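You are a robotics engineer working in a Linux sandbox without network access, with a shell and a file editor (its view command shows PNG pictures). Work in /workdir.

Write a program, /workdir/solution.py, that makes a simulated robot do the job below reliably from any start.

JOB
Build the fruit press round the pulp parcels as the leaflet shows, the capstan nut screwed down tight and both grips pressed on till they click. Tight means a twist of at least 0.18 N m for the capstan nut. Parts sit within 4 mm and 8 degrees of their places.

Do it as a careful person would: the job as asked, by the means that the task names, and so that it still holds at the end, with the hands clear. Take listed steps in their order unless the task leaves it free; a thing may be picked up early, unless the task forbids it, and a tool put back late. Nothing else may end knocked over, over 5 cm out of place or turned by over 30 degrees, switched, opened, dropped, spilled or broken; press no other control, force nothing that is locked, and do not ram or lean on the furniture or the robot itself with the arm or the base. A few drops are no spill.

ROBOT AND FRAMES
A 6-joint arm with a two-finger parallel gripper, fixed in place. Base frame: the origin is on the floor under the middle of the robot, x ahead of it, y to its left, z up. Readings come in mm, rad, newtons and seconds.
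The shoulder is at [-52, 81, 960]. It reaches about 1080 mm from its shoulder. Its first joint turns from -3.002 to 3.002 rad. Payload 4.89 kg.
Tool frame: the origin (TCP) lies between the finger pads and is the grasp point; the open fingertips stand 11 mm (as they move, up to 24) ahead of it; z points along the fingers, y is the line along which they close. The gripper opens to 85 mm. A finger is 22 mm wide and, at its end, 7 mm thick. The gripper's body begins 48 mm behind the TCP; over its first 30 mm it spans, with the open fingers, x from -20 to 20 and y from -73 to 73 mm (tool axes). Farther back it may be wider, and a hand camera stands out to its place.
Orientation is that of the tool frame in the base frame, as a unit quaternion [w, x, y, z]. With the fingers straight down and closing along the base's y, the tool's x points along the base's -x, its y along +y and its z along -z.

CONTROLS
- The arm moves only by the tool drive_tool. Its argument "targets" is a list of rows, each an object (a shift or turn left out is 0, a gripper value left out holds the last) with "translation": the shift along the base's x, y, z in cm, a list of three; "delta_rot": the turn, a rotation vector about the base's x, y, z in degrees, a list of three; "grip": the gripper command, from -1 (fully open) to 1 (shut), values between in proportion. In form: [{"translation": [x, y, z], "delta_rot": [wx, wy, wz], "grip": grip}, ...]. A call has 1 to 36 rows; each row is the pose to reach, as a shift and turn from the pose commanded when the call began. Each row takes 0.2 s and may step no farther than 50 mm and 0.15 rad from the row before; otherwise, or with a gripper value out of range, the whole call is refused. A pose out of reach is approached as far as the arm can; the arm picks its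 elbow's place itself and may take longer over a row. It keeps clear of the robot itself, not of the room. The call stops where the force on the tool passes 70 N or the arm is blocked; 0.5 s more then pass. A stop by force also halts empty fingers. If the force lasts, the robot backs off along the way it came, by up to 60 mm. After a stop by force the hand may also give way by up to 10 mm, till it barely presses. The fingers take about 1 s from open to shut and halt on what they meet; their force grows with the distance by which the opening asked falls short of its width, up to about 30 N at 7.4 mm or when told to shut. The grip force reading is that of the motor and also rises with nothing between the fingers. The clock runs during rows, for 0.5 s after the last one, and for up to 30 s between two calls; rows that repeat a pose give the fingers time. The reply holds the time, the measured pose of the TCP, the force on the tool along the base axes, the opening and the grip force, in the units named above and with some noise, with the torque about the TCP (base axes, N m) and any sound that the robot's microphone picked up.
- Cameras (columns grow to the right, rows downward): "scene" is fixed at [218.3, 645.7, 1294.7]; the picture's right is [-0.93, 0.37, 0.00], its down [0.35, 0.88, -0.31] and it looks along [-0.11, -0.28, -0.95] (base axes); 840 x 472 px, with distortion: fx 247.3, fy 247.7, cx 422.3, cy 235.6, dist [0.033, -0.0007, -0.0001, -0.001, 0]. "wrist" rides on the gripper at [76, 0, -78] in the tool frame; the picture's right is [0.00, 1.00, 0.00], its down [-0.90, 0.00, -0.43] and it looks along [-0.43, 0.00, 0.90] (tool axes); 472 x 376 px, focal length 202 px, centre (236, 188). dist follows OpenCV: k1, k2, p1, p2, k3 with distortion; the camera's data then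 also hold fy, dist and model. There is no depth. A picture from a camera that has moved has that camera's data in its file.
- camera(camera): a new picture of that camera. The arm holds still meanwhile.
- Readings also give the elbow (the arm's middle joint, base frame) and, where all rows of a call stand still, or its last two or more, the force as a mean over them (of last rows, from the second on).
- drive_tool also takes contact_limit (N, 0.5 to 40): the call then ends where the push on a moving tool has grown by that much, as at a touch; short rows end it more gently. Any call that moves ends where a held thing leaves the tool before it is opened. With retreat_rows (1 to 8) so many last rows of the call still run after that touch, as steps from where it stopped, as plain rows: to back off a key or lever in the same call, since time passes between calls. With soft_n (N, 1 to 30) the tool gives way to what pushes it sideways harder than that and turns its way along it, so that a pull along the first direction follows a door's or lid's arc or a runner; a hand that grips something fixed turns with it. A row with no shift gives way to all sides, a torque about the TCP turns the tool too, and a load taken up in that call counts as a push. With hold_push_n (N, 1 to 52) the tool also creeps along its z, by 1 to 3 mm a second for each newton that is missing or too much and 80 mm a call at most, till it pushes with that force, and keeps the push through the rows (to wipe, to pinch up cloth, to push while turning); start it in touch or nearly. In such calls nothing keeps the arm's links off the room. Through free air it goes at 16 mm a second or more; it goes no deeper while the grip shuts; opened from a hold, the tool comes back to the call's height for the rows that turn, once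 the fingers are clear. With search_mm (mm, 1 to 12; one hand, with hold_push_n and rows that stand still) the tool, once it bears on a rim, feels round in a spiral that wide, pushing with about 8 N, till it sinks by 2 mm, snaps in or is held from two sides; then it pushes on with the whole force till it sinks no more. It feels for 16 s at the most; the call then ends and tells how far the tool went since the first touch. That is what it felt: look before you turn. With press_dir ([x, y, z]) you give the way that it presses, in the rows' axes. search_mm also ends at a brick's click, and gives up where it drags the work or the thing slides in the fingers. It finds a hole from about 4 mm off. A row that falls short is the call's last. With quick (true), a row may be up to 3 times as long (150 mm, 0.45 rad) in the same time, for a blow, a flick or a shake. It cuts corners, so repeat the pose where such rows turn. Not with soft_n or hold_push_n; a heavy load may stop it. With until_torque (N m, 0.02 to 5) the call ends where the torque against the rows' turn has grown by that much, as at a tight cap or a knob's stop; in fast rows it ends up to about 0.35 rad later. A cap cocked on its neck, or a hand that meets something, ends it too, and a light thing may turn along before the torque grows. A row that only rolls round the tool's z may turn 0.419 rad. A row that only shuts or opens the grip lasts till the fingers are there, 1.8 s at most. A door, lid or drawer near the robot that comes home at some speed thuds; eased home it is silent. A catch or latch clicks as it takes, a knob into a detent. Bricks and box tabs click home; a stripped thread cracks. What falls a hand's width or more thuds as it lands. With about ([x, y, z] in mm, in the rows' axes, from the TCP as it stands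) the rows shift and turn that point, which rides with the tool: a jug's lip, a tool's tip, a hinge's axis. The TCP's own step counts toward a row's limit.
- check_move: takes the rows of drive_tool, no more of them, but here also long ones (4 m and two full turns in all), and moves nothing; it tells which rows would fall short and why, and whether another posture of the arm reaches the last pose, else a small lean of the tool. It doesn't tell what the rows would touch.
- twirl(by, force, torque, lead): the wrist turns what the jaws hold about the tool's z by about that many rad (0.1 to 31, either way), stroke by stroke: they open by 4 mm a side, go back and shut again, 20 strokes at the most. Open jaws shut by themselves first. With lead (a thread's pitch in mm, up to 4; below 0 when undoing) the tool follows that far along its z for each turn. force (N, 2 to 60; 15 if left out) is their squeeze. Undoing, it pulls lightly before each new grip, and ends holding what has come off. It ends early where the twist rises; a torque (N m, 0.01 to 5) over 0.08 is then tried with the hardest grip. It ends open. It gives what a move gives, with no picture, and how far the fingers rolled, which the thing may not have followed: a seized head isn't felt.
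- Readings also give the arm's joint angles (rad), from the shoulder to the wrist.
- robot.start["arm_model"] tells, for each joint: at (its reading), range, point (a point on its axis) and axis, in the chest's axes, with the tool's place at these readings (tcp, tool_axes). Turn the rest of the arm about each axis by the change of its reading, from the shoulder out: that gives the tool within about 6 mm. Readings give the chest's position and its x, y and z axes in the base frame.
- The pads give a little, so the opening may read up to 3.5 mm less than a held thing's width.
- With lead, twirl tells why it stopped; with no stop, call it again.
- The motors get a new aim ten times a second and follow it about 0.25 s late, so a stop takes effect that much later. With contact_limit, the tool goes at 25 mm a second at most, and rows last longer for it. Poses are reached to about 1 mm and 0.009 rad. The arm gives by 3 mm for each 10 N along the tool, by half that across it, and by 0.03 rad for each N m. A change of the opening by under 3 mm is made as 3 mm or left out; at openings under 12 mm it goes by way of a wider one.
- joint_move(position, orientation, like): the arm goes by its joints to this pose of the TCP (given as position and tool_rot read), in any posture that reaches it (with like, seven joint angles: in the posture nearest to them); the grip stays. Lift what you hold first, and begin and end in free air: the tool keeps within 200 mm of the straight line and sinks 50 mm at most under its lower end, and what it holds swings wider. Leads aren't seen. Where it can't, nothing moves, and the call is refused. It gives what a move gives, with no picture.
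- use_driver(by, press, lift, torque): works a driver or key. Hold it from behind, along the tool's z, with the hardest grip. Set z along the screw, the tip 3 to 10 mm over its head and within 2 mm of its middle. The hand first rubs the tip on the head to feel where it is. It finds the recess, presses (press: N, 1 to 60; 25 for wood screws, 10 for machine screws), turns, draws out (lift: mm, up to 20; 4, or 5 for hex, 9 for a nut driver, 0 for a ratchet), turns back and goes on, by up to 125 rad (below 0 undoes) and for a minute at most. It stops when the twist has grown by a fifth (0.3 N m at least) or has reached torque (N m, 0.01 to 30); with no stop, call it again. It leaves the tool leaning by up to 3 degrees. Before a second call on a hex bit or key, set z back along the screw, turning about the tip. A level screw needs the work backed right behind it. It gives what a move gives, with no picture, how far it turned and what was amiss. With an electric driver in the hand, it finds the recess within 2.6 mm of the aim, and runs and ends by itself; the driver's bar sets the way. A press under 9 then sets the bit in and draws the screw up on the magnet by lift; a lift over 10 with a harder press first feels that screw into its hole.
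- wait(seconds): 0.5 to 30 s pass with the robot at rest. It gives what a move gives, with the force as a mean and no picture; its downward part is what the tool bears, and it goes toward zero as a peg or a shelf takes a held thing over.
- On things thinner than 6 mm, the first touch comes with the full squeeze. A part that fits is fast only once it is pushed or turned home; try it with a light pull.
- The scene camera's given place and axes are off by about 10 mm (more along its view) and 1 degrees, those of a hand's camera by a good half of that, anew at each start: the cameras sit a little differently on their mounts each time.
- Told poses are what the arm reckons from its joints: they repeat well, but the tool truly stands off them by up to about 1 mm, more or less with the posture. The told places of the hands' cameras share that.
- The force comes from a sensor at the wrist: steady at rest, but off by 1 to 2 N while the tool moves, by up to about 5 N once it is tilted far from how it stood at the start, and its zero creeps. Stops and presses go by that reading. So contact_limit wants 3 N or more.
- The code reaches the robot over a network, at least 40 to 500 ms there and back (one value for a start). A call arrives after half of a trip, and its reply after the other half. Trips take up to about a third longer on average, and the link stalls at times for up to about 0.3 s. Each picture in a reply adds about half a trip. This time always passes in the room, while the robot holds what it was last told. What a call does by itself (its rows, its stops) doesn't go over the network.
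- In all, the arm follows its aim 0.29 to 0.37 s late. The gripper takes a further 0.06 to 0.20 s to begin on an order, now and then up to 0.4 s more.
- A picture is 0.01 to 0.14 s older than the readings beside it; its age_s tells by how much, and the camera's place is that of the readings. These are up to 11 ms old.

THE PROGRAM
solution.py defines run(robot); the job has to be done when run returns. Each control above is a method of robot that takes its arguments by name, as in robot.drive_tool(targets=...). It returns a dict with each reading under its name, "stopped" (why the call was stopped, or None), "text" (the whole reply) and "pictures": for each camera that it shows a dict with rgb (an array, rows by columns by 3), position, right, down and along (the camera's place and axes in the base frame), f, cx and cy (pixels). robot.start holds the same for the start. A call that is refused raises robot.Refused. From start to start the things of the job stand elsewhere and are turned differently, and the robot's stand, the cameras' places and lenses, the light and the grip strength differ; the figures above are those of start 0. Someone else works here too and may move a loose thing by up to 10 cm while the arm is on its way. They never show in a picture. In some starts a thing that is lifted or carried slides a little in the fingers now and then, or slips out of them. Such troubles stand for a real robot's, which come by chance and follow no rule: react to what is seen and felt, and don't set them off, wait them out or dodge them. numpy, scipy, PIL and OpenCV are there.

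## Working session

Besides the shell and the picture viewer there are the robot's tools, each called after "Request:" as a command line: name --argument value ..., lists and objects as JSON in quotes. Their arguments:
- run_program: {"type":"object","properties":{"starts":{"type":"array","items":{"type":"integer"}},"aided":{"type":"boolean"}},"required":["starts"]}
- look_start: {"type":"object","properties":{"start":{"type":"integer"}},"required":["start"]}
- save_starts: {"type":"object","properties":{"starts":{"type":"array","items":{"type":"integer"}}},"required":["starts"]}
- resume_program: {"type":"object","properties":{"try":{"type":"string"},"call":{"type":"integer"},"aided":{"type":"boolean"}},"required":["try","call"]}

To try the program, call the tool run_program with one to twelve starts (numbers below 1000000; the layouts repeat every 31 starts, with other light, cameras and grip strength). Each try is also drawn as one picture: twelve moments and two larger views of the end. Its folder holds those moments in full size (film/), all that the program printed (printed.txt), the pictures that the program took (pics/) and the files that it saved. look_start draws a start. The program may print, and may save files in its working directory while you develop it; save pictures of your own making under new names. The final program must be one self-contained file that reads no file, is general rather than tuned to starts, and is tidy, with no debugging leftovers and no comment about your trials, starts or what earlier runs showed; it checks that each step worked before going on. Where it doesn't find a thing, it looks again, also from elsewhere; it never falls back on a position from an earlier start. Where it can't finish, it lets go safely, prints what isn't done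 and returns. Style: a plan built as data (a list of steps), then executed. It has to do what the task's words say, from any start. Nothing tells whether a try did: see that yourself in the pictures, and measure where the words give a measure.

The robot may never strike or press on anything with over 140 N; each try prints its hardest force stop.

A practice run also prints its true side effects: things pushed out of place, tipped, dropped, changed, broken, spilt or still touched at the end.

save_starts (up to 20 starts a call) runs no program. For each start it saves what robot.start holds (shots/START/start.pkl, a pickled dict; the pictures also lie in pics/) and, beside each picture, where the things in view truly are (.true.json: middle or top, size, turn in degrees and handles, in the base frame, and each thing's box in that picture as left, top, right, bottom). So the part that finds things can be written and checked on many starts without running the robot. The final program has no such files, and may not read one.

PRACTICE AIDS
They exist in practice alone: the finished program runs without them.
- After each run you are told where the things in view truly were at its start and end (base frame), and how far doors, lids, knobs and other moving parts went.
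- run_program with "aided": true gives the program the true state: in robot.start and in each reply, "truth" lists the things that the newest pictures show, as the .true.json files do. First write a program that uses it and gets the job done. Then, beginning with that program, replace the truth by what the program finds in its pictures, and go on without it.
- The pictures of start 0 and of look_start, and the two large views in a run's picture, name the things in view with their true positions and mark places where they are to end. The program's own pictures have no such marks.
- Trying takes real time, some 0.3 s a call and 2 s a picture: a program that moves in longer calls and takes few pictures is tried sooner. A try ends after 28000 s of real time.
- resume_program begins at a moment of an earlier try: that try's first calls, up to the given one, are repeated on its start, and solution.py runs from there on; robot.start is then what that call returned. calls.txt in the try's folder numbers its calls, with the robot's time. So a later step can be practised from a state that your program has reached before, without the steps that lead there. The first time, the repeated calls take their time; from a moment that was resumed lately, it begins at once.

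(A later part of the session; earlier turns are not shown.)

```bash
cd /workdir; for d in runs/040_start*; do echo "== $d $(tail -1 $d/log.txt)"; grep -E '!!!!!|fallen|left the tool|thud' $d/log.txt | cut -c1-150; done
```

```text
== runs/040_start132 [365 906s] end real 1087 cpu 68
== runs/040_start133 [369 909s] end real 1110 cpu 74
[280 717s]   drive_tool {} z [736.4, -80.3, 880.3] F [2.5, -2.3, -0.9] T [0.27, 0.21, 0.31] op 0.0 19.7 stopped in row 18: the held thing left the too
[280 717s] !!!!! Setback the arm was stopped: stopped in row 18: the held thing left the tool; the commanded pose is now the measured one
[291 748s] fallen grip score 1.14 lean 0 bottom 0.0 at [711. -57. 750.] up [0.  1.  0.1] cpu 1
[338 852s] fallen grip score 1.06 lean 0 bottom 0.0 at [ 695. -195.  750.] up [0.  1.  0.1] cpu 1
== runs/040_start136 [346 825s] end real 1040 cpu 68
== runs/040_start138 [399 936s] end real 1146 cpu 82
[109 225s] fallen parcel score 1.09 lean 0 bottom 0.0 at [782. 442. 769.] up [0. 0. 1.] cpu 1
[318 772s]   drive_tool {} z [849.8, 25.0, 923.4] F [-0.4, 2.0, 1.4] T [-0.06, 0.12, -0.19] op 0.0 34.3 stopped in row 17: the held thing left the too
[318 772s] !!!!! Setback the arm was stopped: stopped in row 17: the held thing left the tool; the commanded pose is now the measured one
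[327 787s] fallen grip score 0.90 lean 0 bottom 0.0 at [649.  69. 751.] up [-0.   1.   0.1] cpu 5
[333 808s] fallen grip score 0.97 lean 0 bottom 0.0 at [650.  69. 751.] up [-0.   1.   0.1] cpu 1
[358 861s] !!!!! Setback the grip was not where it had been
[366 878s] fallen grip score 1.07 lean 0 bottom 0.0 at [ 691. -116.  751.] up [-0.   1.   0.1] cpu 1
== runs/040_start139 [395 1087s] end real 1233 cpu 71
[57 139s] !!!!! Setback the parcel was not where it had been
[65 156s] fallen parcel score 1.18 lean 0 bottom 0.0 at [792. 272. 769.] up [0. 0. 1.] cpu 1
[73 174s]   drive_tool {} z [840.4, 231.3, 897.8] F [0.4, 1.4, -0.9] T [-0.2, 0.08, 0.04] op 0.0 36.0 stopped in row 7: the held thing left the tool; 
[73 174s] !!!!! Setback the arm was stopped: stopped in row 7: the held thing left the tool; the commanded pose is now the measured one
[82 189s] fallen parcel score 1.13 lean 0 bottom 0.0 at [809. 248. 769.] up [-0.  0.  1.] cpu 1
[121 286s] fallen parcel score 1.09 lean 0 bottom 0.0 at [713. 283. 769.] up [-0. -0.  1.] cpu 1
[354 1001s]   drive_tool {} z [776.8, -8.9, 960.4] F [0.6, 1.9, 4.3] T [-0.17, 0.61, -0.23] op 0.0 35.0 heard: thud|stopped in row 21: the held thing 
[354 1001s] !!!!! Setback the arm was stopped: stopped in row 21: the held thing left the tool; the commanded pose is now the measured one
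[363 1018s] fallen grip score 1.11 lean 0 bottom 0.0 at [783. -62. 751.] up [0.  1.  0.1] cpu 1
== runs/040_start143 [369 940s] end real 1131 cpu 79
[220 481s] fallen board score 1.18 lean 0 bottom 0.0 at [ 321. -675.  757.] up [-0. -0.  1.] cpu 1
== runs/040_start148 [356 987s] end real 1182 cpu 65
== runs/040_start150 [372 872s] end real 1059 cpu 72
[93 185s] fallen parcel score 1.05 lean 0 bottom 0.0 at [703. 336. 769.] up [-0. -0.  1.] cpu 1
[132 265s] !!!!! Setback the half needs another grasp
[265 524s] !!!!! Setback the fingers missed the plate
[274 540s] fallen plate score 1.20 lean 0 bottom 0.0 at [ 893. -216.  749.] up [-0.  0.  1.] cpu 1
== runs/040_start154 [427 1178s] end real 1374 cpu 97
[127 318s] !!!!! Setback the parcel does not stay in its place
[135 335s] fallen parcel score 0.95 lean 0 bottom 60.6 at [499. 629. 828.] up [-0.  0.  1.] cpu 6
[193 472s] fallen half score 1.00 lean 0 bottom 0.0 at [ 34. 761. 781.] up [-0. -0.  1.] cpu 4
== runs/040_start155 [395 962s] end real 1161 cpu 81
[43 94s]   drive_tool {'contact_limit': 18.0} z [272.6, 564.0, 800.5] F [0.1, -1.1, 2.4] T [0.0, 0.04, -0.02] op 0.0 22.0 stopped in row 5: the held t
[43 94s] !!!!! Setback the disc did not come up with the hand
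[52 110s] fallen disc score 1.09 lean 0 bottom 0.0 at [280. 565. 758.] up [-0.  0.  1.] cpu 2
[203 422s]   drive_tool {'contact_limit': 18.0} z [523.0, 306.2, 805.5] F [-0.4, 0.8, -1.3] T [-0.17, -0.17, -0.04] op 0.0 21.7 stopped in row 5: the 
[203 422s] !!!!! Setback the board did not come up with the hand
[212 440s] fallen board score 1.09 lean 0 bottom 0.0 at [538. 285. 758.] up [-0.  0.  1.] cpu 1
[267 557s] fallen block score 1.28 lean 0 bottom 0.0 at [383. 616. 752.] up [-0. -0.  1.] cpu 1
== runs/040_start158 [475 1270s] end real 1356 cpu 117
[51 112s] !!!!! Setback the disc was not where it had been
[59 129s] fallen disc score 0.77 lean 0 bottom 0.0 at [ 697. -205.  757.] up [0. 0. 1.] cpu 4
[65 150s] fallen disc score 0.77 lean 0 bottom 0.0 at [ 697. -205.  757.] up [-0.  0.  1.] cpu 3
[87 204s] fallen disc score 0.00 lean 0 bottom 0.0 at [  0.   0. 757.] up [0. 0. 1.] cpu 1
[89 212s] !!!!! Setback the disc was not where it had been
[97 229s] fallen disc score 0.87 lean 0 bottom 0.0 at [ 698. -205.  757.] up [0. 0. 1.] cpu 5
[103 253s] fallen disc score 0.83 lean 0 bottom 0.0 at [ 697. -205.  757.] up [0. 0. 1.] cpu 3
[105 262s] !!!!! Setback the disc was not where it had been
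[113 282s] fallen disc score 0.78 lean 0 bottom 0.0 at [ 697. -205.  757.] up [0. 0. 1.] cpu 4
[119 304s] fallen disc score 0.78 lean 0 bottom 0.0 at [ 697. -205.  757.] up [ 0. -0.  1.] cpu 3
[141 357s] fallen disc score 0.00 lean 0 bottom 0.0 at [  0.   0. 757.] up [0. 0. 1.] cpu 1
[199 492s] fallen parcel score 0.91 lean 0 bottom 0.0 at [ 727. -245.  768.] up [-0. -0.  1.] cpu 9
[363 874s] fallen block score 1.16 lean 0 bottom 0.0 at [ 731. -233.  751.] up [-0.  0.  1.] cpu 1
== runs/040_start160 [374 944s] end real 1172 cpu 93
[112 249s] fallen parcel score 0.91 lean 0 bottom 0.0 at [ 778. -196.  769.] up [ 0. -0.  1.] cpu 9
```

```bash
cd /workdir; sed -n 1,40p runs/040_start158/log.txt | cut -c1-260; ls runs/040_start158/dbg | head -30; cat v/show.py
```

```text
[0 0s] ===== 0 find the pan and the parts real 0 cpu 1
[7 14s]   drive_tool {} z 1134.3 F [-0.4, 0.0, -0.2] T [-0.01, -0.04, 0.0] op 85.1 0.0 out of reach, approached as far as the arm can: row 17 (row 17: the arm would meet the robot's body; short by 11.0 mm and 0.017 rad)
[9 16s]   drive_tool {} z 1134.3 F [-0.2, -0.3, 0.3] T [0.04, -0.02, -0.01] op 85.1 0.1 out of reach, approached as far as the arm can: row 1 (row 1: the arm would meet the robot's body; short by 37.0 mm and 0.105 rad)
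[23 40s]   drive_tool {} z 1008.8 F [0.3, 0.2, 0.4] T [-0.03, 0.05, 0.01] op 85.1 0.1 out of reach, approached as far as the arm can: row 18 (row 18: joint 3 at its end (1 is at the shoulder); short by 1.0 mm and 0.07 rad)
[48 88s] pan [ 682.8 -470.3  739.4] [  -0.    -0.  -134.9] mount [ 0.9 -0.6  6.2] [-0.  -0.2  0.3] stock block 1.16 plate 1.12 block 1.11 board 1.10 board 1.03 half 0.97 grip 0.93 nut 0.92 half 0.91 parcel 0.91 grip 0.90 parcel 0.87 disc 0.81 staple 1.00 stapl
[49 106s]   wait {'seconds': 0.5} z 1038.1 F [0.1, -0.4, 0.0] T [0.06, -0.02, -0.01] op 85.1 0.0 mean force: [-0.02, -0.21, 0.07]
[49 106s] ===== 1 drain disc over the spindle real 152 cpu 21
[49 106s] move disc lean 0 cost 3.7 tilt 46 cam low w 25 back [0. 0. 0.] -> press tilt 46 lean 0 at [ 697. -205.  759.] r 669 cpu 1.0
[51 112s] recheck disc False [ 0. -0.  0.] [0. 0. 0.] ag 0.25 at [ 697. -205.  759.]
[51 112s] !!!!! Setback the disc was not where it had been
[52 114s]   wait {'seconds': 0.5} z 825.5 F [-0.6, -1.1, 0.7] T [0.08, -0.03, 0.12] op 85.1 0.0 mean force: [-0.73, -1.02, 0.81]
[53 115s] recover -> None
[53 115s] ===== 1 drain disc over the spindle real 160 cpu 22
[59 129s] fallen disc score 0.77 lean 0 bottom 0.0 at [ 697. -205.  757.] up [0. 0. 1.] cpu 4
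[65 150s] fallen disc score 0.77 lean 0 bottom 0.0 at [ 697. -205.  757.] up [-0.  0.  1.] cpu 3
[87 204s] fallen disc score 0.00 lean 0 bottom 0.0 at [  0.   0. 757.] up [0. 0. 1.] cpu 1
[87 204s] seek disc -> None
[87 204s] move disc lean 0 cost 4.7 tilt 46 cam low w 25 back [0. 0. 0.] -> press tilt 46 lean 0 at [ 697. -205.  757.] r 669 cpu 1.0
[89 212s] recheck disc False [0. 0. 0.] [ 0. -0.  0.] ag 0.18 at [ 697. -205.  757.]
[89 212s] !!!!! Setback the disc was not where it had been
[90 214s]   wait {'seconds': 0.5} z 821.1 F [-0.8, -1.1, 1.0] T [0.1, -0.02, 0.14] op 85.1 0.0 mean force: [-0.93, -1.11, 0.94]
[91 216s] recover -> None
[91 216s] ===== 1 drain disc over the spindle real 236 cpu 34
[97 229s] fallen disc score 0.87 lean 0 bottom 0.0 at [ 698. -205.  757.] up [0. 0. 1.] cpu 5
[103 253s] fallen disc score 0.83 lean 0 bottom 0.0 at [ 697. -205.  757.] up [0. 0. 1.] cpu 3
[103 253s] seek disc -> None
[103 253s] move disc lean 0 cost 6.4 tilt 55 cam high w 25 back [0. 0. 0.] -> press tilt 55 lean 0 at [ 697. -205.  757.] r 669 cpu 0.8
[105 262s] recheck disc False [-0.  0.  0.] [0. 0. 0.] ag 0.25 at [ 697. -205.  757.]
[105 262s] !!!!! Setback the disc was not where it had been
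[106 264s]   wait {'seconds': 0.5} z 819.3 F [-0.3, -0.9, 1.0] T [0.04, 0.03, 0.12] op 85.1 0.0 mean force: [-0.45, -0.88, 1.0]
[107 265s] recover -> None
[107 265s] ===== 1 drain disc over the spindle real 280 cpu 45
[113 282s] fallen disc score 0.78 lean 0 bottom 0.0 at [ 697. -205.  757.] up [0. 0. 1.] cpu 4
[119 304s] fallen disc score 0.78 lean 0 bottom 0.0 at [ 697. -205.  757.] up [ 0. -0.  1.] cpu 3
[141 357s] fallen disc score 0.00 lean 0 bottom 0.0 at [  0.   0. 757.] up [0. 0. 1.] cpu 1
[141 357s] seek disc -> None
[141 357s] move disc lean 0 cost 7.4 tilt 55 cam high w 25 back [0. 0. 0.] -> press tilt 55 lean 0 at [ 697. -205.  757.] r 669 cpu 1.0
[143 365s] recheck disc True [-0.9  0.   1.1] [ 0.  -0.   0.4] ag 0.48 at [ 696. -205.  759.]
[144 367s]   drive_tool {} z 812.4 F [0.3, -0.7, 0.5] T [0.02, 0.04, 0.09] op 40.3 0.0 
[145 370s]   drive_tool {'contact_limit': 6.0} z 772.5 F [0.1, -1.0, 0.7] T [0.05, 0.02, 0.13] op 40.3 0.1 
051_recheck.jpg
059_fallen.jpg
065_fallen.jpg
089_recheck.jpg
097_fallen.jpg
103_fallen.jpg
105_recheck.jpg
113_fallen.jpg
119_fallen.jpg
143_recheck.jpg
148_held.jpg
150_held.jpg
150_press.jpg
158_on.jpg
158_press.jpg
160_on.jpg
160_press.jpg
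163_recheck.jpg
168_held.jpg
170_held.jpg
170_press.jpg
178_on.jpg
178_press.jpg
181_recheck.jpg
186_held.jpg
188_held.jpg
199_fallen.jpg
201_recheck.jpg
206_held.jpg
208_held.jpg
import sys,glob,cv2,u
d=(glob.glob('/workdir/runs/'+sys.argv[1]) or sorted(glob.glob('/workdir/runs/*'+sys.argv[1]+'*')))[-1]
fs=[f for a in sys.argv[2:] for f in sorted(glob.glob(d+'/dbg/'+a+'*'))]
n=len(fs);sc=1 if n==1 else .8 if n<=2 else .55 if n<=6 else .4
print([f.split('/')[-1] for f in fs])
u.sheet([cv2.resize(cv2.imread(f),None,fx=sc,fy=sc,interpolation=cv2.INTER_AREA) for f in fs],min(n,2 if n<=2 else 3 if n<=6 else 4))
```

```bash
cd /workdir; cat src/c_fit.py src/d_find.py
```

```text
# ---------------------------------------------------------------- fitting shapes to pictures

class View:
    """A wrist picture with the told place of its camera and the state of the hand."""

    def __init__(self, picture, tool, opening):
        self.rgb = np.ascontiguousarray(picture["rgb"])
        self.focal, self.centre = picture["f"], np.array([picture["cx"], picture["cy"]]) - 0.5
        self.told = shift(*picture["position"])
        axes = np.c_[picture["right"], picture["down"], picture["along"]]
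        self.told[:3, :3] = Rotation.from_matrix(axes).as_matrix()
        self.camera, self.tool, self.opening = self.told, tool, opening
        self.hand = Shape(hand_solids(opening)[:10], step=50)
        mix = np.array([[0.3, 0.5, 0.2], [0.8, -0.8, 0], [0, 0.6, -0.6]], np.float32)
        self.tones = self.rgb.astype(np.float32) @ mix.T
        self.maps = {}

    def project(self, points, camera=None):
        local = apply(inverse(self.camera if camera is None else camera), points)
        return local[..., :2] / np.maximum(local[..., 2:], 1.0) * self.focal + self.centre

    def inside(self, pixels, margin=3):
        return ((pixels > margin) & (pixels < np.array(self.rgb.shape[1::-1]) - 1 - margin)).all(-1)

    def on_level(self, pixels, z):
        """Where the rays through these pixels meet the level plane at height z."""
        flat = (np.asarray(pixels, float) - self.centre) / self.focal
        rays = np.concatenate([flat, np.ones_like(flat[..., :1])], -1) @ self.camera[:3, :3].T
        return self.camera[:3, 3] + rays * (z - self.camera[2, 3]) / np.minimum(rays[..., 2:], -1e-3)

    def visible(self, shape, pose, others=()):
        """Indices of the shape's edge points that this picture should show."""
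        eye = self.camera[:3, 3]
        index = shape.edges_facing(apply(inverse(pose), eye))
        index = index[self.inside(self.project(apply(pose, shape.points[index])))]
        screens = [(shape, pose, -0.15), (self.hand, self.tool, 1.2)] + [(*other, 0.3) for other in others]
        for screen, place, swell in screens:
            points = apply(inverse(place) @ pose, shape.points[index])
            index = index[~screen.hides(apply(inverse(place), eye), points, swell)]
        return index

    def find_edges(self, points, tangents, reach):
        """Looks across each expected edge; gives the best edge's pixel, the normal and the edge's contrast."""
        pixels = self.project(points)
        along = self.project(points + 0.5 * tangents) - pixels
        foreshortened = norm(along) < 0.1 * self.focal / norm(points - self.camera[:3, 3])
        along /= norm(along)[:, None] + 1e-9
        normals = along[:, ::-1] * (1, -1)
        offsets = np.arange(-np.ceil(reach) - 1.5, np.ceil(reach) + 1.6, 0.5)
        grid = pixels[:, None] + offsets[:, None] * normals[:, None]
        profile = sum(cv2.remap(self.tones, (grid + side * along[:, None]).astype(np.float32), None,
                                cv2.INTER_CUBIC, borderMode=cv2.BORDER_REPLICATE) for side in (-1, 0, 1)) / 3
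        slope = norm(profile[:, 2:] - profile[:, :-2])
        before, here, after = slope[:, :-2], slope[:, 1:-1], slope[:, 2:]
        offsets = offsets[2:-2]
        merit = np.where((here >= before) & (here > after), np.sqrt(here), 0) * np.exp(-(offsets / reach) ** 2)
        best = (np.arange(len(points)), merit.argmax(1))
        bend = np.minimum(before[best] - 2 * here[best] + after[best], -1e-6)
        offset = offsets[best[1]] + np.clip(0.25 * (before[best] - after[best]) / bend, -0.5, 0.5)
        contrast = np.where((merit[best] > 0) & ~foreshortened, here[best], 0)
        return pixels + offset[:, None] * normals, normals, contrast


def fit_edges(scene, spread, reaches):
    """Finds the numbers x, each expected within its spread of 0, that lay the shapes on the pictures' edges.

    scene(x) lists (view, camera pose, shape, shape's pose, other shapes that may hide it).
    Gives x, the share of the expected edge points that were found and their count.
    """
    spread = np.asarray(spread, float)
    x, agreement, count = np.zeros(len(spread)), 0.0, 0
    for reach in reaches:
        found = []
        for view, camera, shape, pose, others in scene(x):
            view.camera = camera
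            index = view.visible(shape, pose, others)
            found.append((index, *view.find_edges(apply(pose, shape.points[index]),
                                                  shape.tangents[index] @ pose[:3, :3].T, reach))
                         if len(index) else (index, np.zeros((0, 2)), np.zeros((0, 2)), np.zeros(0)))
        contrast = np.concatenate([entry[3] for entry in found])
        count = len(contrast)
        if count < 12:
            return x, 0.0, count
        trust = contrast ** 2 / (contrast ** 2 + 8.0 ** 2)

        def misses(values):
            return np.concatenate([((view.project(apply(pose, shape.points[index]), camera) - pixels) * normals).sum(1)
                                   for (view, camera, shape, pose, _), (index, pixels, normals, _)
                                   in zip(scene(values), found)])

        miss = misses(x)
        slopes = np.array([(misses(x + 1e-3 * step) - miss) * 1e3 for step in np.diag(spread)]).T
        change, scale = np.zeros(len(x)), max(0.35, 0.25 * reach)
        for _ in range(6):
            weight = trust / (1 + ((miss + slopes @ change) / scale) ** 2) / (3 * scale) ** 2
            normal = slopes.T @ (slopes * weight[:, None]) + np.eye(len(x))
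            change = -np.linalg.solve(normal, slopes.T @ (weight * miss) + x / spread)
        x = x + change * spread
        agreement = np.mean(trust * (np.abs(miss + slopes @ change) < 0.7))
    return x, agreement, count


# ---------------------------------------------------------------- finding parts in pictures

class Thing:
    """Something on the table or on the press, with the pose it is believed to have and the place it was fitted to."""

    def __init__(self, kind, pose, score=1.0):
        self.kind, self.pose, self.score = kind, pose, score
        self.shape, self.place = SHAPES[kind], np.eye(4)

    @property
    def middle(self):
        return apply(self.pose, self.shape.middle)

    @property
    def top(self):
        return apply(self.pose, self.shape.hull)[:, 2].max()

    @property
    def bottom(self):
        return apply(self.pose, self.shape.hull)[:, 2].min()

    @property
    def lean(self):
        """How far the part is tipped from the way it is laid out."""
        return np.arccos(min(1.0, self.pose[2, :3] @ lying(self.kind)[2, :3]))


def screens(things):
    return [(thing.shape, thing.pose) for thing in things]


def nudged(pose, dx, dy, dz, yaw, roll=0.0, pitch=0.0):
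    moved = turn(roll, pitch, yaw) @ pose
    moved[:3, 3] = pose[:3, 3] + (dx, dy, dz)
    return moved


def silhouette(view, solids, pose, corner=(0, 0), size=None):
    mask = np.zeros(view.rgb.shape[:2] if size is None else (size, size), np.float32)
    for solid in solids:
        outline = np.clip(view.project(apply(pose, solid)) - corner, -4000, 4000)
        cv2.fillConvexPoly(mask, cv2.convexHull((outline * 8).astype(np.int32)), 1.0, cv2.LINE_8, 3)
    return mask


def fringe(mask, width):
    return cv2.dilate(mask, cv2.getStructuringElement(cv2.MORPH_ELLIPSE, (2 * width + 1,) * 2)) - mask


def table_tint(view):
    """The commonest nearly grey tint in the picture, as log red/green and log green/blue."""
    logs = np.log(view.rgb[:230].reshape(-1, 3) + 4.0)
    tints = -np.diff(logs[(logs[:, 1] > 4.3) & (logs.max(1) < 5.5)])
    counts, bins, _ = np.histogram2d(*tints.T, bins=50, range=[(-0.25, 0.25)] * 2)
    peak = np.unravel_index(cv2.GaussianBlur(counts, None, 1.5).argmax(), counts.shape)
    return bins[list(peak)] + 0.005


def resemblance(colour, models):
    return np.max([1 / (1 + ((((colour - mean) / spread) ** 2).sum(-1) / 6) ** 3) for mean, spread in models], 0)


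def same_colour(one, other):
    return one in COLOURS and other in COLOURS and resemblance(np.array(COLOURS[one])[:, 0], COLOURS[other]).max() > 0.3


class Finder:
    """Finds parts that rest on the table, by colour, outline and edges."""

    def __init__(self, table, tint):
        self.table, self.tint, self.top = table, tint, faces_of(arc(2000))

    def likeness(self, view, kind):
        """How much each pixel looks like the part, from 0 to 1, and NaN where the hand is in the way."""
        if kind not in view.maps:
            logs = np.log(view.rgb.astype(np.float32) + 4)
            tint = -np.diff(logs) - self.tint.astype(np.float32)
            free = cv2.dilate(silhouette(view, hand_solids(view.opening)[:11], view.tool), np.ones((5, 5))) == 0
            grey = free & (np.abs(tint).max(-1) < 0.06) & (logs[..., 1] > 4.2)
            light = logs[..., 0] - (np.median(logs[..., 0][grey]) if grey.any() else 5.1)
            if kind == "table":
                like = (np.abs(tint).max(-1) < 0.11) & (light > -1.0)
            elif kind == "edge":
                slope = norm(cv2.morphologyEx(cv2.GaussianBlur(view.tones, None, 0.8), cv2.MORPH_GRADIENT, np.ones((3, 3))))
                like = cv2.GaussianBlur(cv2.dilate(np.clip(slope / 10 - 0.5, 0, 1), np.ones((3, 3))), None, 1.5)
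            elif kind == "bore":
                dark = cv2.morphologyEx(light, cv2.MORPH_BLACKHAT, np.ones((21, 21)))
                plain = (np.abs(tint).max(-1) < 0.2) & (light > -0.55) & (dark < 0.15)
                like = np.clip(4 * dark - 0.6, 0, 1) * (cv2.blur(plain.astype(np.float32), (31, 31)) > 0.6)
            elif kind == "disc":
                dots = cv2.morphologyEx(light, cv2.MORPH_BLACKHAT, np.ones((7, 7)))
                plain = (np.abs(cv2.blur(tint, (5, 5)) - (0.04, 0.01)).max(-1) < 0.09) & (cv2.blur(light, (7, 7)) > -0.6)
                like = np.clip(cv2.blur(cv2.dilate(dots, np.ones((7, 7))) * plain, (5, 5)) * 4 - 0.25, 0, 1)
            else:
                view.maps["colour"] = np.dstack([tint, light])
                like = resemblance(view.maps["colour"], COLOURS[kind])
            view.maps[kind] = np.where(free, like, np.nan).astype(np.float32)
        return view.maps[kind]

    def at_points(self, views, kind, points):
        """The likeness at a grid of points in the room, averaged over the pictures that show them."""
        values = np.array([cv2.remap(self.likeness(view, kind), view.project(points).astype(np.float32), None,
                                     cv2.INTER_NEAREST, borderValue=np.nan) for view in views])
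        return np.nansum(values, 0) / (np.isfinite(values).sum(0) + 0.3)

    def grid(self, centre, span, height, cell=3.0):
        steps = np.arange(-span, span, cell)
        x, y = np.meshgrid(centre[0] + steps, centre[1] + steps)
        return np.dstack([x, y, np.full_like(x, self.table + height)])

    def resting(self, kind, point, yaw):
        return shift(point[0], point[1], self.table) @ turn(z=yaw) @ lying(kind)

    def find_top(self, views, centre):
        """Outlines the table top, so that the floor is not taken for a part."""
        points = self.grid(centre, 900, 0, 6.0)
        bare = cv2.morphologyEx((self.at_points(views, "table", points) > 0.6).astype(np.uint8), cv2.MORPH_OPEN, np.ones((5, 5)))
        _, labels, stats, _ = cv2.connectedComponentsWithStats(bare)
        if len(stats) > 1:
            outline = points[labels == 1 + stats[1:, cv2.CC_STAT_AREA].argmax(), :2].astype(np.float32)
            self.top = faces_of(cv2.approxPolyDP(cv2.convexHull(outline), 6, True)[:, 0])

    def likely_spots(self, views, kind, centre, span, count, heights=None):
        """The places where a patch of the part's colour and size stands out."""
        extent = np.ptp(apply(lying(kind), SHAPES[kind].corners), axis=0)
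        size = 0.11 * np.sqrt(extent[0] * extent[1])
        points, patch = 0.0, -np.inf
        for height in heights or [{"pan": FLOOR, "disc": 3}.get(kind, 0.6 * extent[2])]:
            level = self.grid(centre, span, height)
            over_top = depth_outside([self.top], level[..., :2].reshape(-1, 2)).reshape(level.shape[:2]) < 0
            like = (self.at_points(views, kind, level) * over_top).astype(np.float32)
            blob = cv2.GaussianBlur(like, None, size) - cv2.GaussianBlur(like, None, 2.2 * size)
            points, patch = np.where((blob > patch)[..., None], level, points), np.maximum(blob, patch)
        peaks = (patch >= cv2.dilate(patch, np.ones((int(3 * size),) * 2))) & (patch > 0.05)
        peaks &= norm(points[..., :2] - SHOULDER[:2]) < FARTHEST
        return points[peaks][np.argsort(-patch[peaks])][:count]

    def shown(self, view, kind, point):
        """The share of the point's surroundings that the picture shows."""
        around = np.asarray(point) + prism(arc(0.7 * SHAPES[kind].radius, count=13), 0)[None]
        return np.isfinite(cv2.remap(self.likeness(view, kind), view.project(around).astype(np.float32), None,
                                     cv2.INTER_NEAREST, borderValue=np.nan)).mean()

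    def best_views(self, views, kind, point, least=0.6):
        """The pictures that show the surroundings of the point, the clearest first."""
        ranked = []
        for view in views:
            ray = view.camera[:3, 3] - point
            shown = self.shown(view, kind, point)
            if shown > least:
                ranked.append((shown ** 3 * ray[2] / (ray @ ray), view))
        return [view for _, view in sorted(ranked, key=lambda entry: -entry[0])]

    def sweep(self, view, kind, point, height=0.0):
        """Slides and turns the part's outline over the picture near the point; gives the best distinct poses."""
        shape = SHAPES[kind]
        scale = view.focal / norm(view.camera[:3, 3] - point)
        centre = view.project(point).round()
        half, play = int(1.5 * shape.radius * scale) + 8, int((8 + 0.4 * min(shape.radius, 100)) * scale) + 2
        patch = cv2.warpAffine(self.likeness(view, kind), np.c_[np.eye(2), half + play - centre], (2 * (half + play) + 1,) * 2,
                               flags=cv2.INTER_NEAREST, borderValue=np.nan)
        patch = np.nan_to_num(patch, nan=0.3)
        repeats = 1 if kind in LYING else SYMMETRY.get(kind, 1)
        tries = []
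        for yaw in np.arange(0, 2 * np.pi / repeats, 10 * DEG if repeats < ROUND else 7):
            pose = raised(self.resting(kind, point, yaw), height)
            mask = silhouette(view, coloured(kind), pose, centre - half, 2 * half + 1)
            rim = fringe(mask, max(2, int(7 * scale)))
            match = cv2.matchTemplate(patch, mask / (mask.sum() + 1) - rim / (rim.sum() + 1), cv2.TM_CCORR)
            _, score, _, spot = cv2.minMaxLoc(match)
            moved = view.on_level([centre, centre + spot - play], point[2])
            tries.append((score, shift(*moved[1] - moved[0]) @ pose))
        scores = np.array([score for score, _ in tries])
        peaks = np.flatnonzero((scores >= np.roll(scores, 1)) & (scores >= np.roll(scores, -1))
                               & (scores > max(0.25, scores.max() - 0.12)))
        return [tries[i][1] for i in sorted(peaks, key=lambda i: -scores[i])[:3]]

    def contrast(self, view, kind, pose):
        """How much more the inside of the part's outline looks like it than the fringe outside does."""
        if kind == "disc" and (view.camera - pose)[:3, 3] @ pose[:3, 2] < 0:
            kind = "bore"
        like, mask = self.likeness(view, kind), silhouette(view, coloured(kind), pose)
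        inner, outer = view.maps.get(("dimmed", kind), like)[mask > 0], like[fringe(mask, 4) > 0]
        return np.subtract(*(np.nansum(some) / (np.isfinite(some).sum() + 1) for some in (inner, outer)))

    def rated(self, views, kind, pose):
        """The part that fits the pictures near this pose, scored by its edges and its colour."""
        fitted, agreement, _ = refine(views, kind, pose, (8, 8, 0.7, 0.15), (6, 4, 3, 2, 1.5))
        if agreement < 0.6 and SHAPES[kind].radius > 50:
            fitted, agreement, _ = max((fitted, agreement, 0), refine(views, kind, pose, (14, 14, 0.7, 0.2), (15, 12, 9, 6, 3, 1.5)),
                                       key=lambda fit: fit[1])
        contrast = np.mean([self.contrast(view, kind, fitted) for view in views])
        return Thing(kind, fitted, agreement + 0.5 * contrast if agreement > 0.3 and contrast > 0.2 else 0.0)

    def best_fit(self, views, kind, poses):
        """The best scoring part near one of these poses or near a pose that looks like it."""
        best = max((self.rated(views, kind, pose) for pose in poses), key=lambda thing: thing.score)
        for _ in range(3 if best.score else 0):
            rivals = [self.rated(views, kind, best.pose @ change) for change in LOOKALIKES.get(kind, ())]
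            rival = max([best] + rivals, key=lambda thing: thing.score)
            if rival is best:
                break
            best = rival
        return best

    def find(self, views, kind, centre, span, count=9):
        """Everything within the span of the centre that may be such a part, the likeliest first."""
        found = []
        for spot in self.likely_spots(views, kind, centre, span, count):
            chosen = self.best_views(views, kind, spot)[:3]
            poses = self.sweep(chosen[0], kind, spot) if chosen else []
            if poses:
                found.append(self.best_fit(chosen, kind, poses))
        return sorted((thing for thing in found if thing.score > 0.55), key=lambda thing: -thing.score)

    def blank_out(self, view, kind, things):
        """Leaves the known things that have the part's colour out of the picture, and allows for the pan's shade."""
        like, shade = self.likeness(view, kind), silhouette(view, [ring(140, 0)], things[0].pose) > 0
        blank = np.zeros(like.shape, np.uint8)
        for thing in things:
            mask = (silhouette(view, thing.shape.solids, thing.pose) > 0) & np.isfinite(like)
            shade &= ~mask
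            if thing.kind == "pan" or thing.bottom > self.table + FLOOR - 5:
                blank[mask] = same_colour(thing.kind, kind)
            elif mask.any() and (thing.kind, kind) != ("holder", "staple"):
                blank[mask] |= thing.kind == "leaflet" or like[mask].mean() > 0.2
        if kind in COLOURS:
            shaded = [(np.multiply(mean, (1.45, 1.25, 1)) - (0, 0, 0.35), spread) for mean, spread in COLOURS[kind]]
            like[shade] = np.maximum(like[shade], resemblance(view.maps["colour"][shade], shaded))
        view.maps["dimmed", kind] = like / (1 + blank)
        like[cv2.dilate(blank, np.ones((5, 5))) > 0] = np.nan

    def match_outlines(self, view, kind, point, attitudes):
        """Slides the part's outline in each attitude over the picture; gives the scores and the rays to the best places."""
        shape, solids, half, play = SHAPES[kind], coloured(kind), 30, 14
        zoom = 22 * norm(view.camera[:3, 3] - point) / (view.focal * shape.radius)
        centre = view.project(point)
        like = cv2.GaussianBlur(np.nan_to_num(self.likeness(view, kind), nan=0.3), None, 0.4 / zoom)
        patch = cv2.warpAffine(like, np.c_[zoom * np.eye(2), half + play - zoom * centre], (2 * (half + play) + 1,) * 2, borderValue=0.3)
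        corners = (np.vstack(solids) - shape.middle) @ attitudes[:, :3, :3].transpose(0, 2, 1) + point
        outlines = (8 * np.clip(half + zoom * (view.project(corners) - centre), -500, 500)).astype(np.int32)
        splits, scores, pixels = np.cumsum([len(solid) for solid in solids])[:-1], [], []
        for outline in outlines:
            mask = np.zeros((2 * half + 1,) * 2, np.float32)
            for piece in np.split(outline, splits):
                cv2.fillConvexPoly(mask, cv2.convexHull(piece), 1.0, cv2.LINE_8, 3)
            rim = fringe(mask, 3)
            _, score, _, spot = cv2.minMaxLoc(cv2.matchTemplate(patch, mask / (mask.sum() + 1) - rim / (rim.sum() + 1), cv2.TM_CCORR))
            scores.append(score)
            pixels.append(centre + (np.array(spot) - play) / zoom)
        return np.array(scores), unit(view.on_level(pixels, 0.0) - view.camera[:3, 3])

    def tumbled_poses(self, views, kind, point):
        """Poses near the point, any side up, in which the part's outline matches the pictures; the best first."""
        shape, rests = SHAPES[kind], rests_of(kind)
        ups = np.vstack([rests, directions(60)])
        if SYMMETRY.get(kind) == ROUND:
            ups = ups[np.unique(np.round(np.arccos(ups[:, 2]) / (10 * DEG)), return_index=True)[1]]
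        attitudes = np.array([turn(z=yaw * DEG) @ levelling(up) for up in ups for yaw in range(0, 360, 15)])
        scores, rays = map(np.array, zip(*(self.match_outlines(view, kind, point, attitudes) for view in views)))
        eyes = np.array([view.camera[:3, 3] for view in views])[:, None, :, None]
        across = np.eye(3) - rays[..., None] * rays[..., None, :]
        middles = np.linalg.solve(across.sum(0) + 1e-3 * np.eye(3), (across @ eyes).sum(0) + 1e-3 * point[:, None])
        scores = scores.mean(0) - 0.5 * norm((across @ (middles - eyes))[..., 0]).mean(0) / shape.radius
        poses = []
        for index in np.argsort(-scores)[:150]:
            pose = tidiest(kind, shift(*middles[index, :, 0]) @ attitudes[index] @ shift(*-shape.middle))
            pose = raised(pose, max(0, self.table - apply(pose, shape.hull)[:, 2].min()))
            same = alike(kind, pose)
            if scores[index] > 0.15 and not any(near(one, other, np.inf, 20 * DEG) for one in same for other in poses[:12]):
                poses.append(pose)
        return poses[:12]

    def upturned_discs(self, views, centre, span):
        """Poses of the disc, its plain side up, that put its bore on a dark spot and its rim on edges; the best first."""
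        attitudes = np.array([inverse(levelling(axis)) for axis in directions(700) if axis[2] < -0.2])
        ranked = []
        for spot in self.likely_spots(views, "bore", centre, span, 25, range(28, 110, 8)):
            rims = spot + ring(58.5, 0) @ attitudes[:, :3, :3].transpose(0, 2, 1)
            scores = self.at_points(self.best_views(views, "bore", spot, 0.5)[:3] or views, "edge", rims).mean(1)
            ranked.append((scores.max(), shift(*spot) @ attitudes[scores.argmax()]))
        return [pose for score, pose in sorted(ranked, key=lambda entry: -entry[0])[:4] if score > 0.4]

    def rated_freely(self, views, kind, pose, known, spread=(6, 6, 6, 0.2, 0.2, 0.2), reaches=(8, 6, 4, 3, 2, 1.5)):
        """The part that fits the pictures near this pose, free to tip, scored by its edges and its colour."""
        shape = SHAPES[kind]
        middle = apply(pose, shape.middle)
        nearby = [other for other in known if norm(other.middle - middle) < other.shape.radius + shape.radius + 50]

        def scene(x):
            return [(view, view.camera, shape, about(middle, twist(x)) @ pose, screens(nearby)) for view in views]
        x, agreement, _ = fit_edges(scene, spread, reaches)
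        pose = about(middle, twist(x)) @ pose
        contrast = np.average([self.contrast(view, kind, pose) for view in views],
                              weights=[1 + len(view.visible(shape, pose, screens(nearby))) for view in views])
        thing = Thing(kind, pose)
        buried = sum((depth_outside(other.shape.faces, apply(inverse(other.pose) @ pose, shape.core[:300])) < 0).mean()
                     for other in nearby)
        sunk = max(0, self.table - 2 - thing.bottom) + 50 * max(0, buried - 0.2)
        in_pan = apply(inverse(known[0].pose) @ pose, shape.hull)
        heights = in_pan[norm(in_pan[:, :2]) < 92, 2] - FLOOR
        sunk += max(0, min(heights.max(initial=0), -3 - heights.min(initial=0)))
        at_rest = thing.bottom < self.table + 6 and (rests_of(kind) @ pose[2, :3]).max() > np.cos(15 * DEG)
        steady = at_rest or any(touch(thing, other) for other in nearby)
        thing.score = agreement + 0.5 * contrast - 0.03 * sunk - (0 if steady else 0.25) if contrast > 0.15 else 0.0
        return thing

    def find_fallen(self, views, kind, centre, span, known, places=()):
        """The likeliest such part round the centre or near the places, whichever way it lies and whatever it lies on."""
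        for view in views:
            self.blank_out(view, kind, known)
        found = [Thing(kind, np.eye(4), 0.0)]
        for place in places:
            middle, height = apply(place, SHAPES[kind].middle), place[2, 3] + 4 - self.table
            swept = [pose for view in views for pose in self.sweep(view, kind, middle, height)]
            found += [self.rated_freely(views, kind, pose, known) for pose in [place, raised(place, 8)] + swept]
        found += [self.rated_freely(self.best_views(views, kind, thing.middle, 0.2)[:3], kind, thing.pose, known)
                  for thing in self.find(views, kind, centre, span, 3) if kind != "staple"]
        if kind == "disc":
            found += [self.rated_freely(views, kind, pose, known) for pose in self.upturned_discs(views, centre, span)]
        for spot in self.likely_spots(views, kind, centre, span, 4, (6, 20, 40, 65, 95, 125, 150, 175, 200)):
            chosen = self.best_views(views, kind, spot, 0.2)[:3]
            if len(chosen) > 1 and max(thing.score for thing in found) < 0.95:
                found += [self.rated_freely(chosen, kind, pose, known) for pose in self.tumbled_poses(chosen, kind, spot)]
        best = max(found, key=lambda thing: thing.score)
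        for _ in range(3 if best.score else 0):
            rivals = [self.rated_freely(views, kind, best.pose @ change, known) for change in [np.eye(4), *LOOKALIKES.get(kind, ())]]
            best = max([best] + rivals, key=lambda thing: thing.score)
        best.pose = tidiest(kind, best.pose)
        if best.score and best.lean < 12 * DEG:
            level = about(best.middle, levelling(best.pose[:3, :3] @ lying(kind)[2, :3])) @ best.pose
            level = self.rated_freely(views, kind, level, known, (3, 3, 3, 1e-6, 1e-6, 0.1), (4, 3, 2, 1.5))
            best = level if level.score > best.score - 0.08 else best
        if best.bottom < self.table + 2.5:
            best.pose = raised(best.pose, self.table - best.bottom)
        return best

    def find_leaflet(self, views, pan):
        """The leaflet's stand behind the pan, told by its three rows of four drawings."""
        out = bearing(pan[:3, 3])
        centre = pan[:3, 3] + 250 * np.array([np.cos(out), np.sin(out), 0])
        rows = [(back, cv2.GaussianBlur(self.at_points(views, "leaflet", self.grid(centre, 600, height, 6.0)), None, 1.5))
                for back, height in ((22, 41), (64, 119), (105, 195))]
        best = (0.2, None)
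        for yaw in out + np.arange(-60, 61, 3) * DEG:
            total = np.zeros((100, 100))
            for back, like in rows:
                for side in range(-4, 5):
                    x, y = 50 + np.round(turn(z=yaw)[:2, :2] @ (back, 52.5 * side) / 6).astype(int)
                    total += like[y:y + 100, x:x + 100] * (1 / 12 if side % 2 else -1 / 15)
            if total.max() > best[0]:
                y, x = np.unravel_index(total.argmax(), total.shape)
                best = (total.max(), self.resting("leaflet", centre + (6 * x - 300, 6 * y - 300, 0), yaw))
        return None if best[1] is None else Thing("leaflet", best[1], best[0])


def refine(views, kind, pose, spread, reaches, others=()):
    """Shifts a part and turns it (with four spreads, about the upright only) until its edges fit the pictures."""
    def scene(x):
        return [(view, view.camera, SHAPES[kind], nudged(pose, *x), others) for view in views]
    x, agreement, count = fit_edges(scene, spread, reaches)
    return nudged(pose, *x), agreement, count


def touch(one, other):
    """Whether two things are so close that one may be resting on the other."""
    return other.shape.skin_tree.query(apply(inverse(other.pose) @ one.pose, one.shape.skin[::2]))[0].min() < 7


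def overlap(one, other):
    """Whether two things would take up the same room."""
    if norm(one.middle - other.middle) > one.shape.radius + other.shape.radius:
        return False
    return any((depth_outside(a.shape.faces, apply(inverse(a.pose) @ b.pose, b.shape.skin[::3])) < -1.5).mean() > 0.03
               for a, b in ((one, other), (other, one))) or norm(one.middle - other.middle) < 12


def choose(candidates, wanted, known):
    """Picks the best candidates, as many of each kind as are wanted, that leave room for each other."""
    chosen = []
    for thing in sorted(candidates, key=lambda thing: -thing.score):
        if (sum(other.kind == thing.kind for other in chosen) < wanted.count(thing.kind)
                and not any(overlap(thing, other) for other in known + chosen)):
            chosen.append(thing)
    return chosen
```

```bash
cd /workdir/v; export OMP_NUM_THREADS=1; python3 show.py 040_start158 051 089 105 143
```

```text
['051_recheck.jpg', '089_recheck.jpg', '105_recheck.jpg', '143_recheck.jpg']
```

View /workdir/v/t.png

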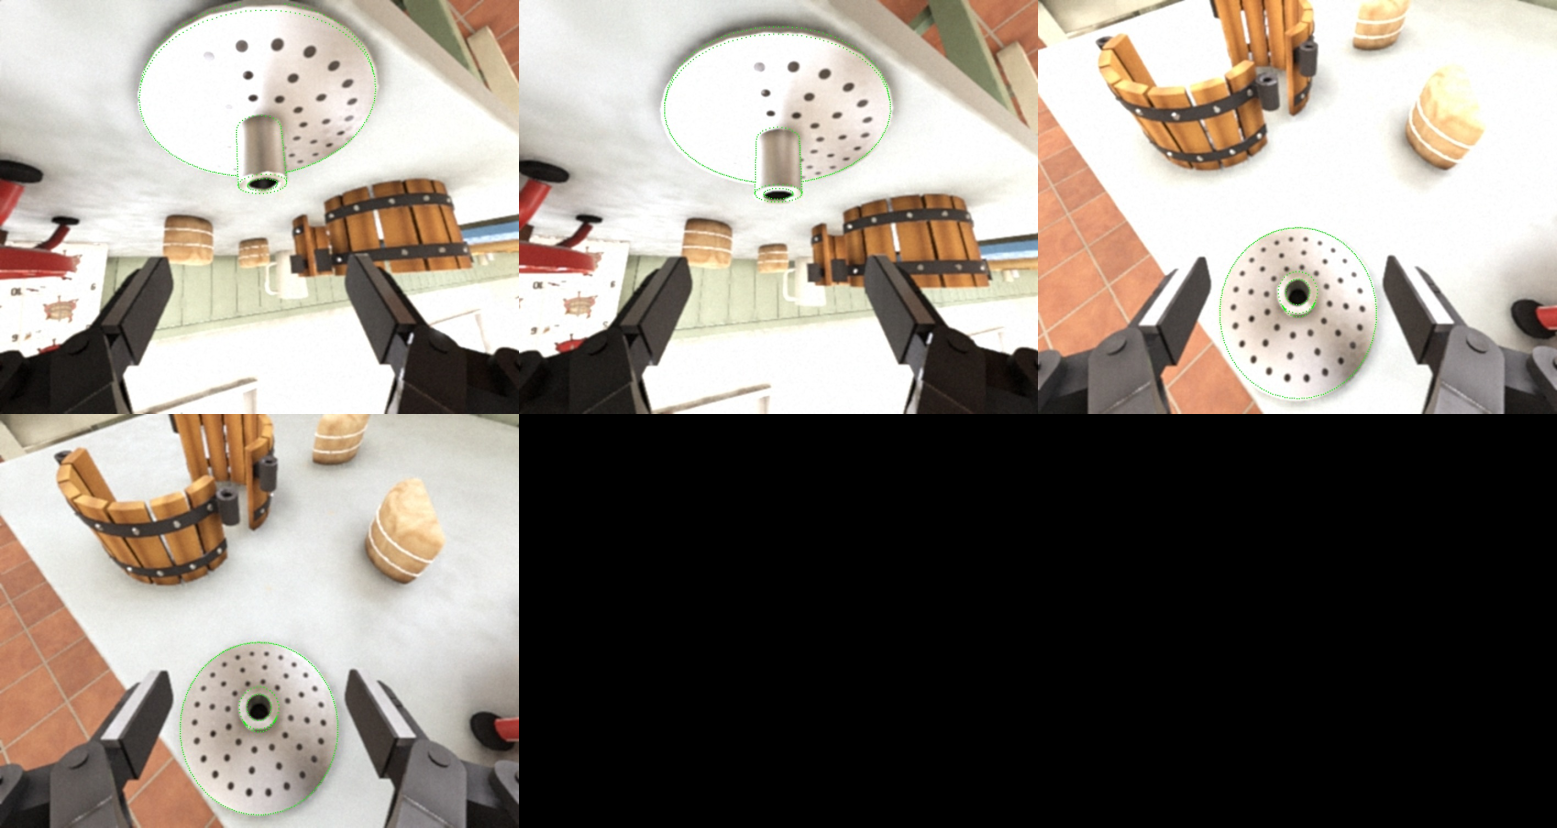

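```bash
cd /workdir; cat > v/stats2.py <<'E'
import re,glob,sys,collections,numpy as np
R=collections.defaultdict(list)
for f in sorted(sum([glob.glob('/workdir/runs/%s_*/log.txt'%t) for t in sys.argv[1:]],[])):
    tag=f.split('/')[-2]
    for l in open(f):
        m=re.match(r'\[(\d+) \d+s\] (recheck|held|onpress) (\w+) (True|False)?.*?ag ([\d.]+)',l)
        if m: R[m[2],m[3]].append((float(m[5]),m[4],tag[:3]+'_'+tag[9:],m[1]))
        m=re.match(r'\[(\d+) \d+s\] press .*?ag ([\d.]+) n (\d+)',l)
        if m and int(m[3])>100: R['press',''].append((float(m[2]),'',tag[:3]+'_'+tag[9:],m[1]))
for k in sorted(R):
    v=sorted(R[k],key=lambda e:e[0]);a=[e[0] for e in v]
    print(k,len(v),'med %.2f p10 %.2f'%(np.median(a),np.percentile(a,10)),' '.join('%.2f%s(%s:%s)'%(e[0],(e[1] or '')[:1],e[2],e[3]) for e in v[:6]))
E
python3 v/stats2.py 037 040
```

```text
('held', 'block') 102 med 0.84 p10 0.73 0.62T(040_158:352) 0.64T(040_154:298) 0.64T(040_158:350) 0.65T(040_155:254) 0.68T(037_110:243) 0.69T(037_118:208)
('held', 'board') 93 med 0.73 p10 0.61 0.22F(037_129:241) 0.54T(037_118:170) 0.57T(040_160:226) 0.59T(037_102:170) 0.59T(037_120:212) 0.59T(037_129:261)
('held', 'disc') 48 med 0.69 p10 0.58 0.54T(037_101:56) 0.55T(037_116:44) 0.56T(040_160:62) 0.57T(040_154:76) 0.58T(037_129:62) 0.58T(040_158:148)
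('held', 'grip') 112 med 0.83 p10 0.72 0.61T(037_129:376) 0.65T(037_118:306) 0.65T(037_124:428) 0.65T(040_160:322) 0.69T(037_118:281) 0.69T(037_124:426)
('held', 'half') 111 med 0.70 p10 0.62 0.57T(040_154:203) 0.57T(040_160:139) 0.58T(037_116:100) 0.58T(037_129:191) 0.59T(037_118:102) 0.59T(040_154:209)
('held', 'nut') 48 med 0.63 p10 0.55 0.48T(037_118:259) 0.51T(037_129:348) 0.52T(040_154:347) 0.53T(040_158:406) 0.54T(040_158:404) 0.55T(040_160:297)
('held', 'parcel') 116 med 0.74 p10 0.61 0.44T(037_129:98) 0.54T(040_138:98) 0.54T(040_160:98) 0.55T(037_116:62) 0.56T(037_110:98) 0.56T(037_129:133)
('held', 'plate') 46 med 0.73 p10 0.66 0.61T(037_110:258) 0.63T(037_120:285) 0.65T(037_102:238) 0.65T(037_110:260) 0.66T(037_106:239) 0.66T(040_154:332)
('held', 'staple') 92 med 0.77 p10 0.66 0.57T(037_129:224) 0.59T(040_154:225) 0.59T(040_158:264) 0.60T(040_154:244) 0.61T(037_102:134) 0.61T(037_118:153)
('onpress', 'block') 53 med 0.64 p10 0.50 0.48(037_118:232) 0.49(037_110:250) 0.49(037_118:232) 0.49(037_120:275) 0.49(040_160:253) 0.50(037_110:250)
('onpress', 'board') 46 med 0.75 p10 0.69 0.64(037_116:178) 0.66(037_118:180) 0.68(037_106:179) 0.68(040_158:325) 0.68(040_160:218) 0.69(037_110:216)
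('onpress', 'disc') 25 med 0.92 p10 0.88 0.87(037_120:72) 0.87(040_154:84) 0.88(037_129:72) 0.88(040_158:158) 0.88(040_160:72) 0.89(037_102:54)
('onpress', 'grip') 46 med 0.73 p10 0.56 0.47(040_154:410) 0.51(037_110:348) 0.54(040_160:332) 0.55(040_154:380) 0.56(037_118:321) 0.56(037_129:409)
('onpress', 'half') 52 med 0.70 p10 0.53 0.49(037_129:181) 0.49(037_129:181) 0.53(037_102:108) 0.53(037_102:108) 0.53(040_160:147) 0.53(040_160:147)
('onpress', 'nut') 115 med 0.65 p10 0.53 0.40(037_120:309) 0.46(037_105:305) 0.47(037_116:267) 0.48(040_160:307) 0.49(040_154:353) 0.50(037_110:296)
('onpress', 'parcel') 64 med 0.69 p10 0.48 0.23(037_127:117) 0.28(037_127:113) 0.38(037_127:115) 0.40(037_127:115) 0.40(040_154:125) 0.48(040_154:123)
('onpress', 'plate') 25 med 0.71 p10 0.55 0.51(037_129:340) 0.51(037_129:340) 0.55(037_118:249) 0.55(037_120:292) 0.56(037_118:249) 0.59(040_160:289)
('onpress', 'staple') 46 med 0.80 p10 0.63 0.55(037_129:233) 0.59(037_129:216) 0.59(040_138:180) 0.62(037_102:143) 0.62(037_118:145) 0.64(037_110:180)
('press', '') 748 med 0.67 p10 0.55 0.25(037_102:282) 0.34(037_110:316) 0.38(037_118:313) 0.38(040_158:430) 0.39(037_118:155) 0.39(040_154:402)
('recheck', 'block') 51 med 0.88 p10 0.80 0.72T(040_136:219) 0.74T(037_105:242) 0.77T(037_120:244) 0.79T(040_158:345) 0.80T(037_106:217) 0.80T(037_120:261)
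('recheck', 'board') 48 med 0.72 p10 0.64 0.58T(037_118:165) 0.58T(040_160:221) 0.62T(037_120:225) 0.63T(037_110:201) 0.63T(037_129:236) 0.64T(037_110:183)
('recheck', 'disc') 28 med 0.67 p10 0.41 0.18F(040_158:89) 0.25F(040_158:51) 0.25F(040_158:105) 0.48T(040_158:143) 0.57T(037_108:57) 0.57T(040_160:57)
('recheck', 'grip') 57 med 0.72 p10 0.59 0.03F(040_138:358) 0.53T(037_129:394) 0.54T(040_154:390) 0.56T(037_118:276) 0.58T(037_108:314) 0.58T(037_118:301)
('recheck', 'half') 56 med 0.72 p10 0.65 0.61T(037_129:166) 0.62T(037_129:184) 0.63T(037_110:111) 0.63T(040_160:150) 0.64T(040_158:237) 0.65T(037_102:93)
('recheck', 'nut') 24 med 0.64 p10 0.59 0.58T(037_116:250) 0.58T(037_120:295) 0.59T(037_102:250) 0.59T(040_154:342) 0.59T(040_160:292) 0.60T(037_108:290)
('recheck', 'parcel') 61 med 0.63 p10 0.50 0.03F(040_139:57) 0.43F(037_129:110) 0.47T(040_138:91) 0.48T(037_127:75) 0.48T(040_158:181) 0.49T(037_129:126)
('recheck', 'plate') 24 med 0.82 p10 0.69 0.67T(037_120:278) 0.68T(037_106:234) 0.68T(037_118:235) 0.71T(040_138:271) 0.72T(037_110:253) 0.72T(040_154:325)
('recheck', 'staple') 46 med 0.53 p10 0.41 0.37T(040_160:186) 0.38T(037_129:219) 0.39T(037_118:131) 0.41T(037_110:166) 0.41T(037_118:148) 0.41T(040_154:237)
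```

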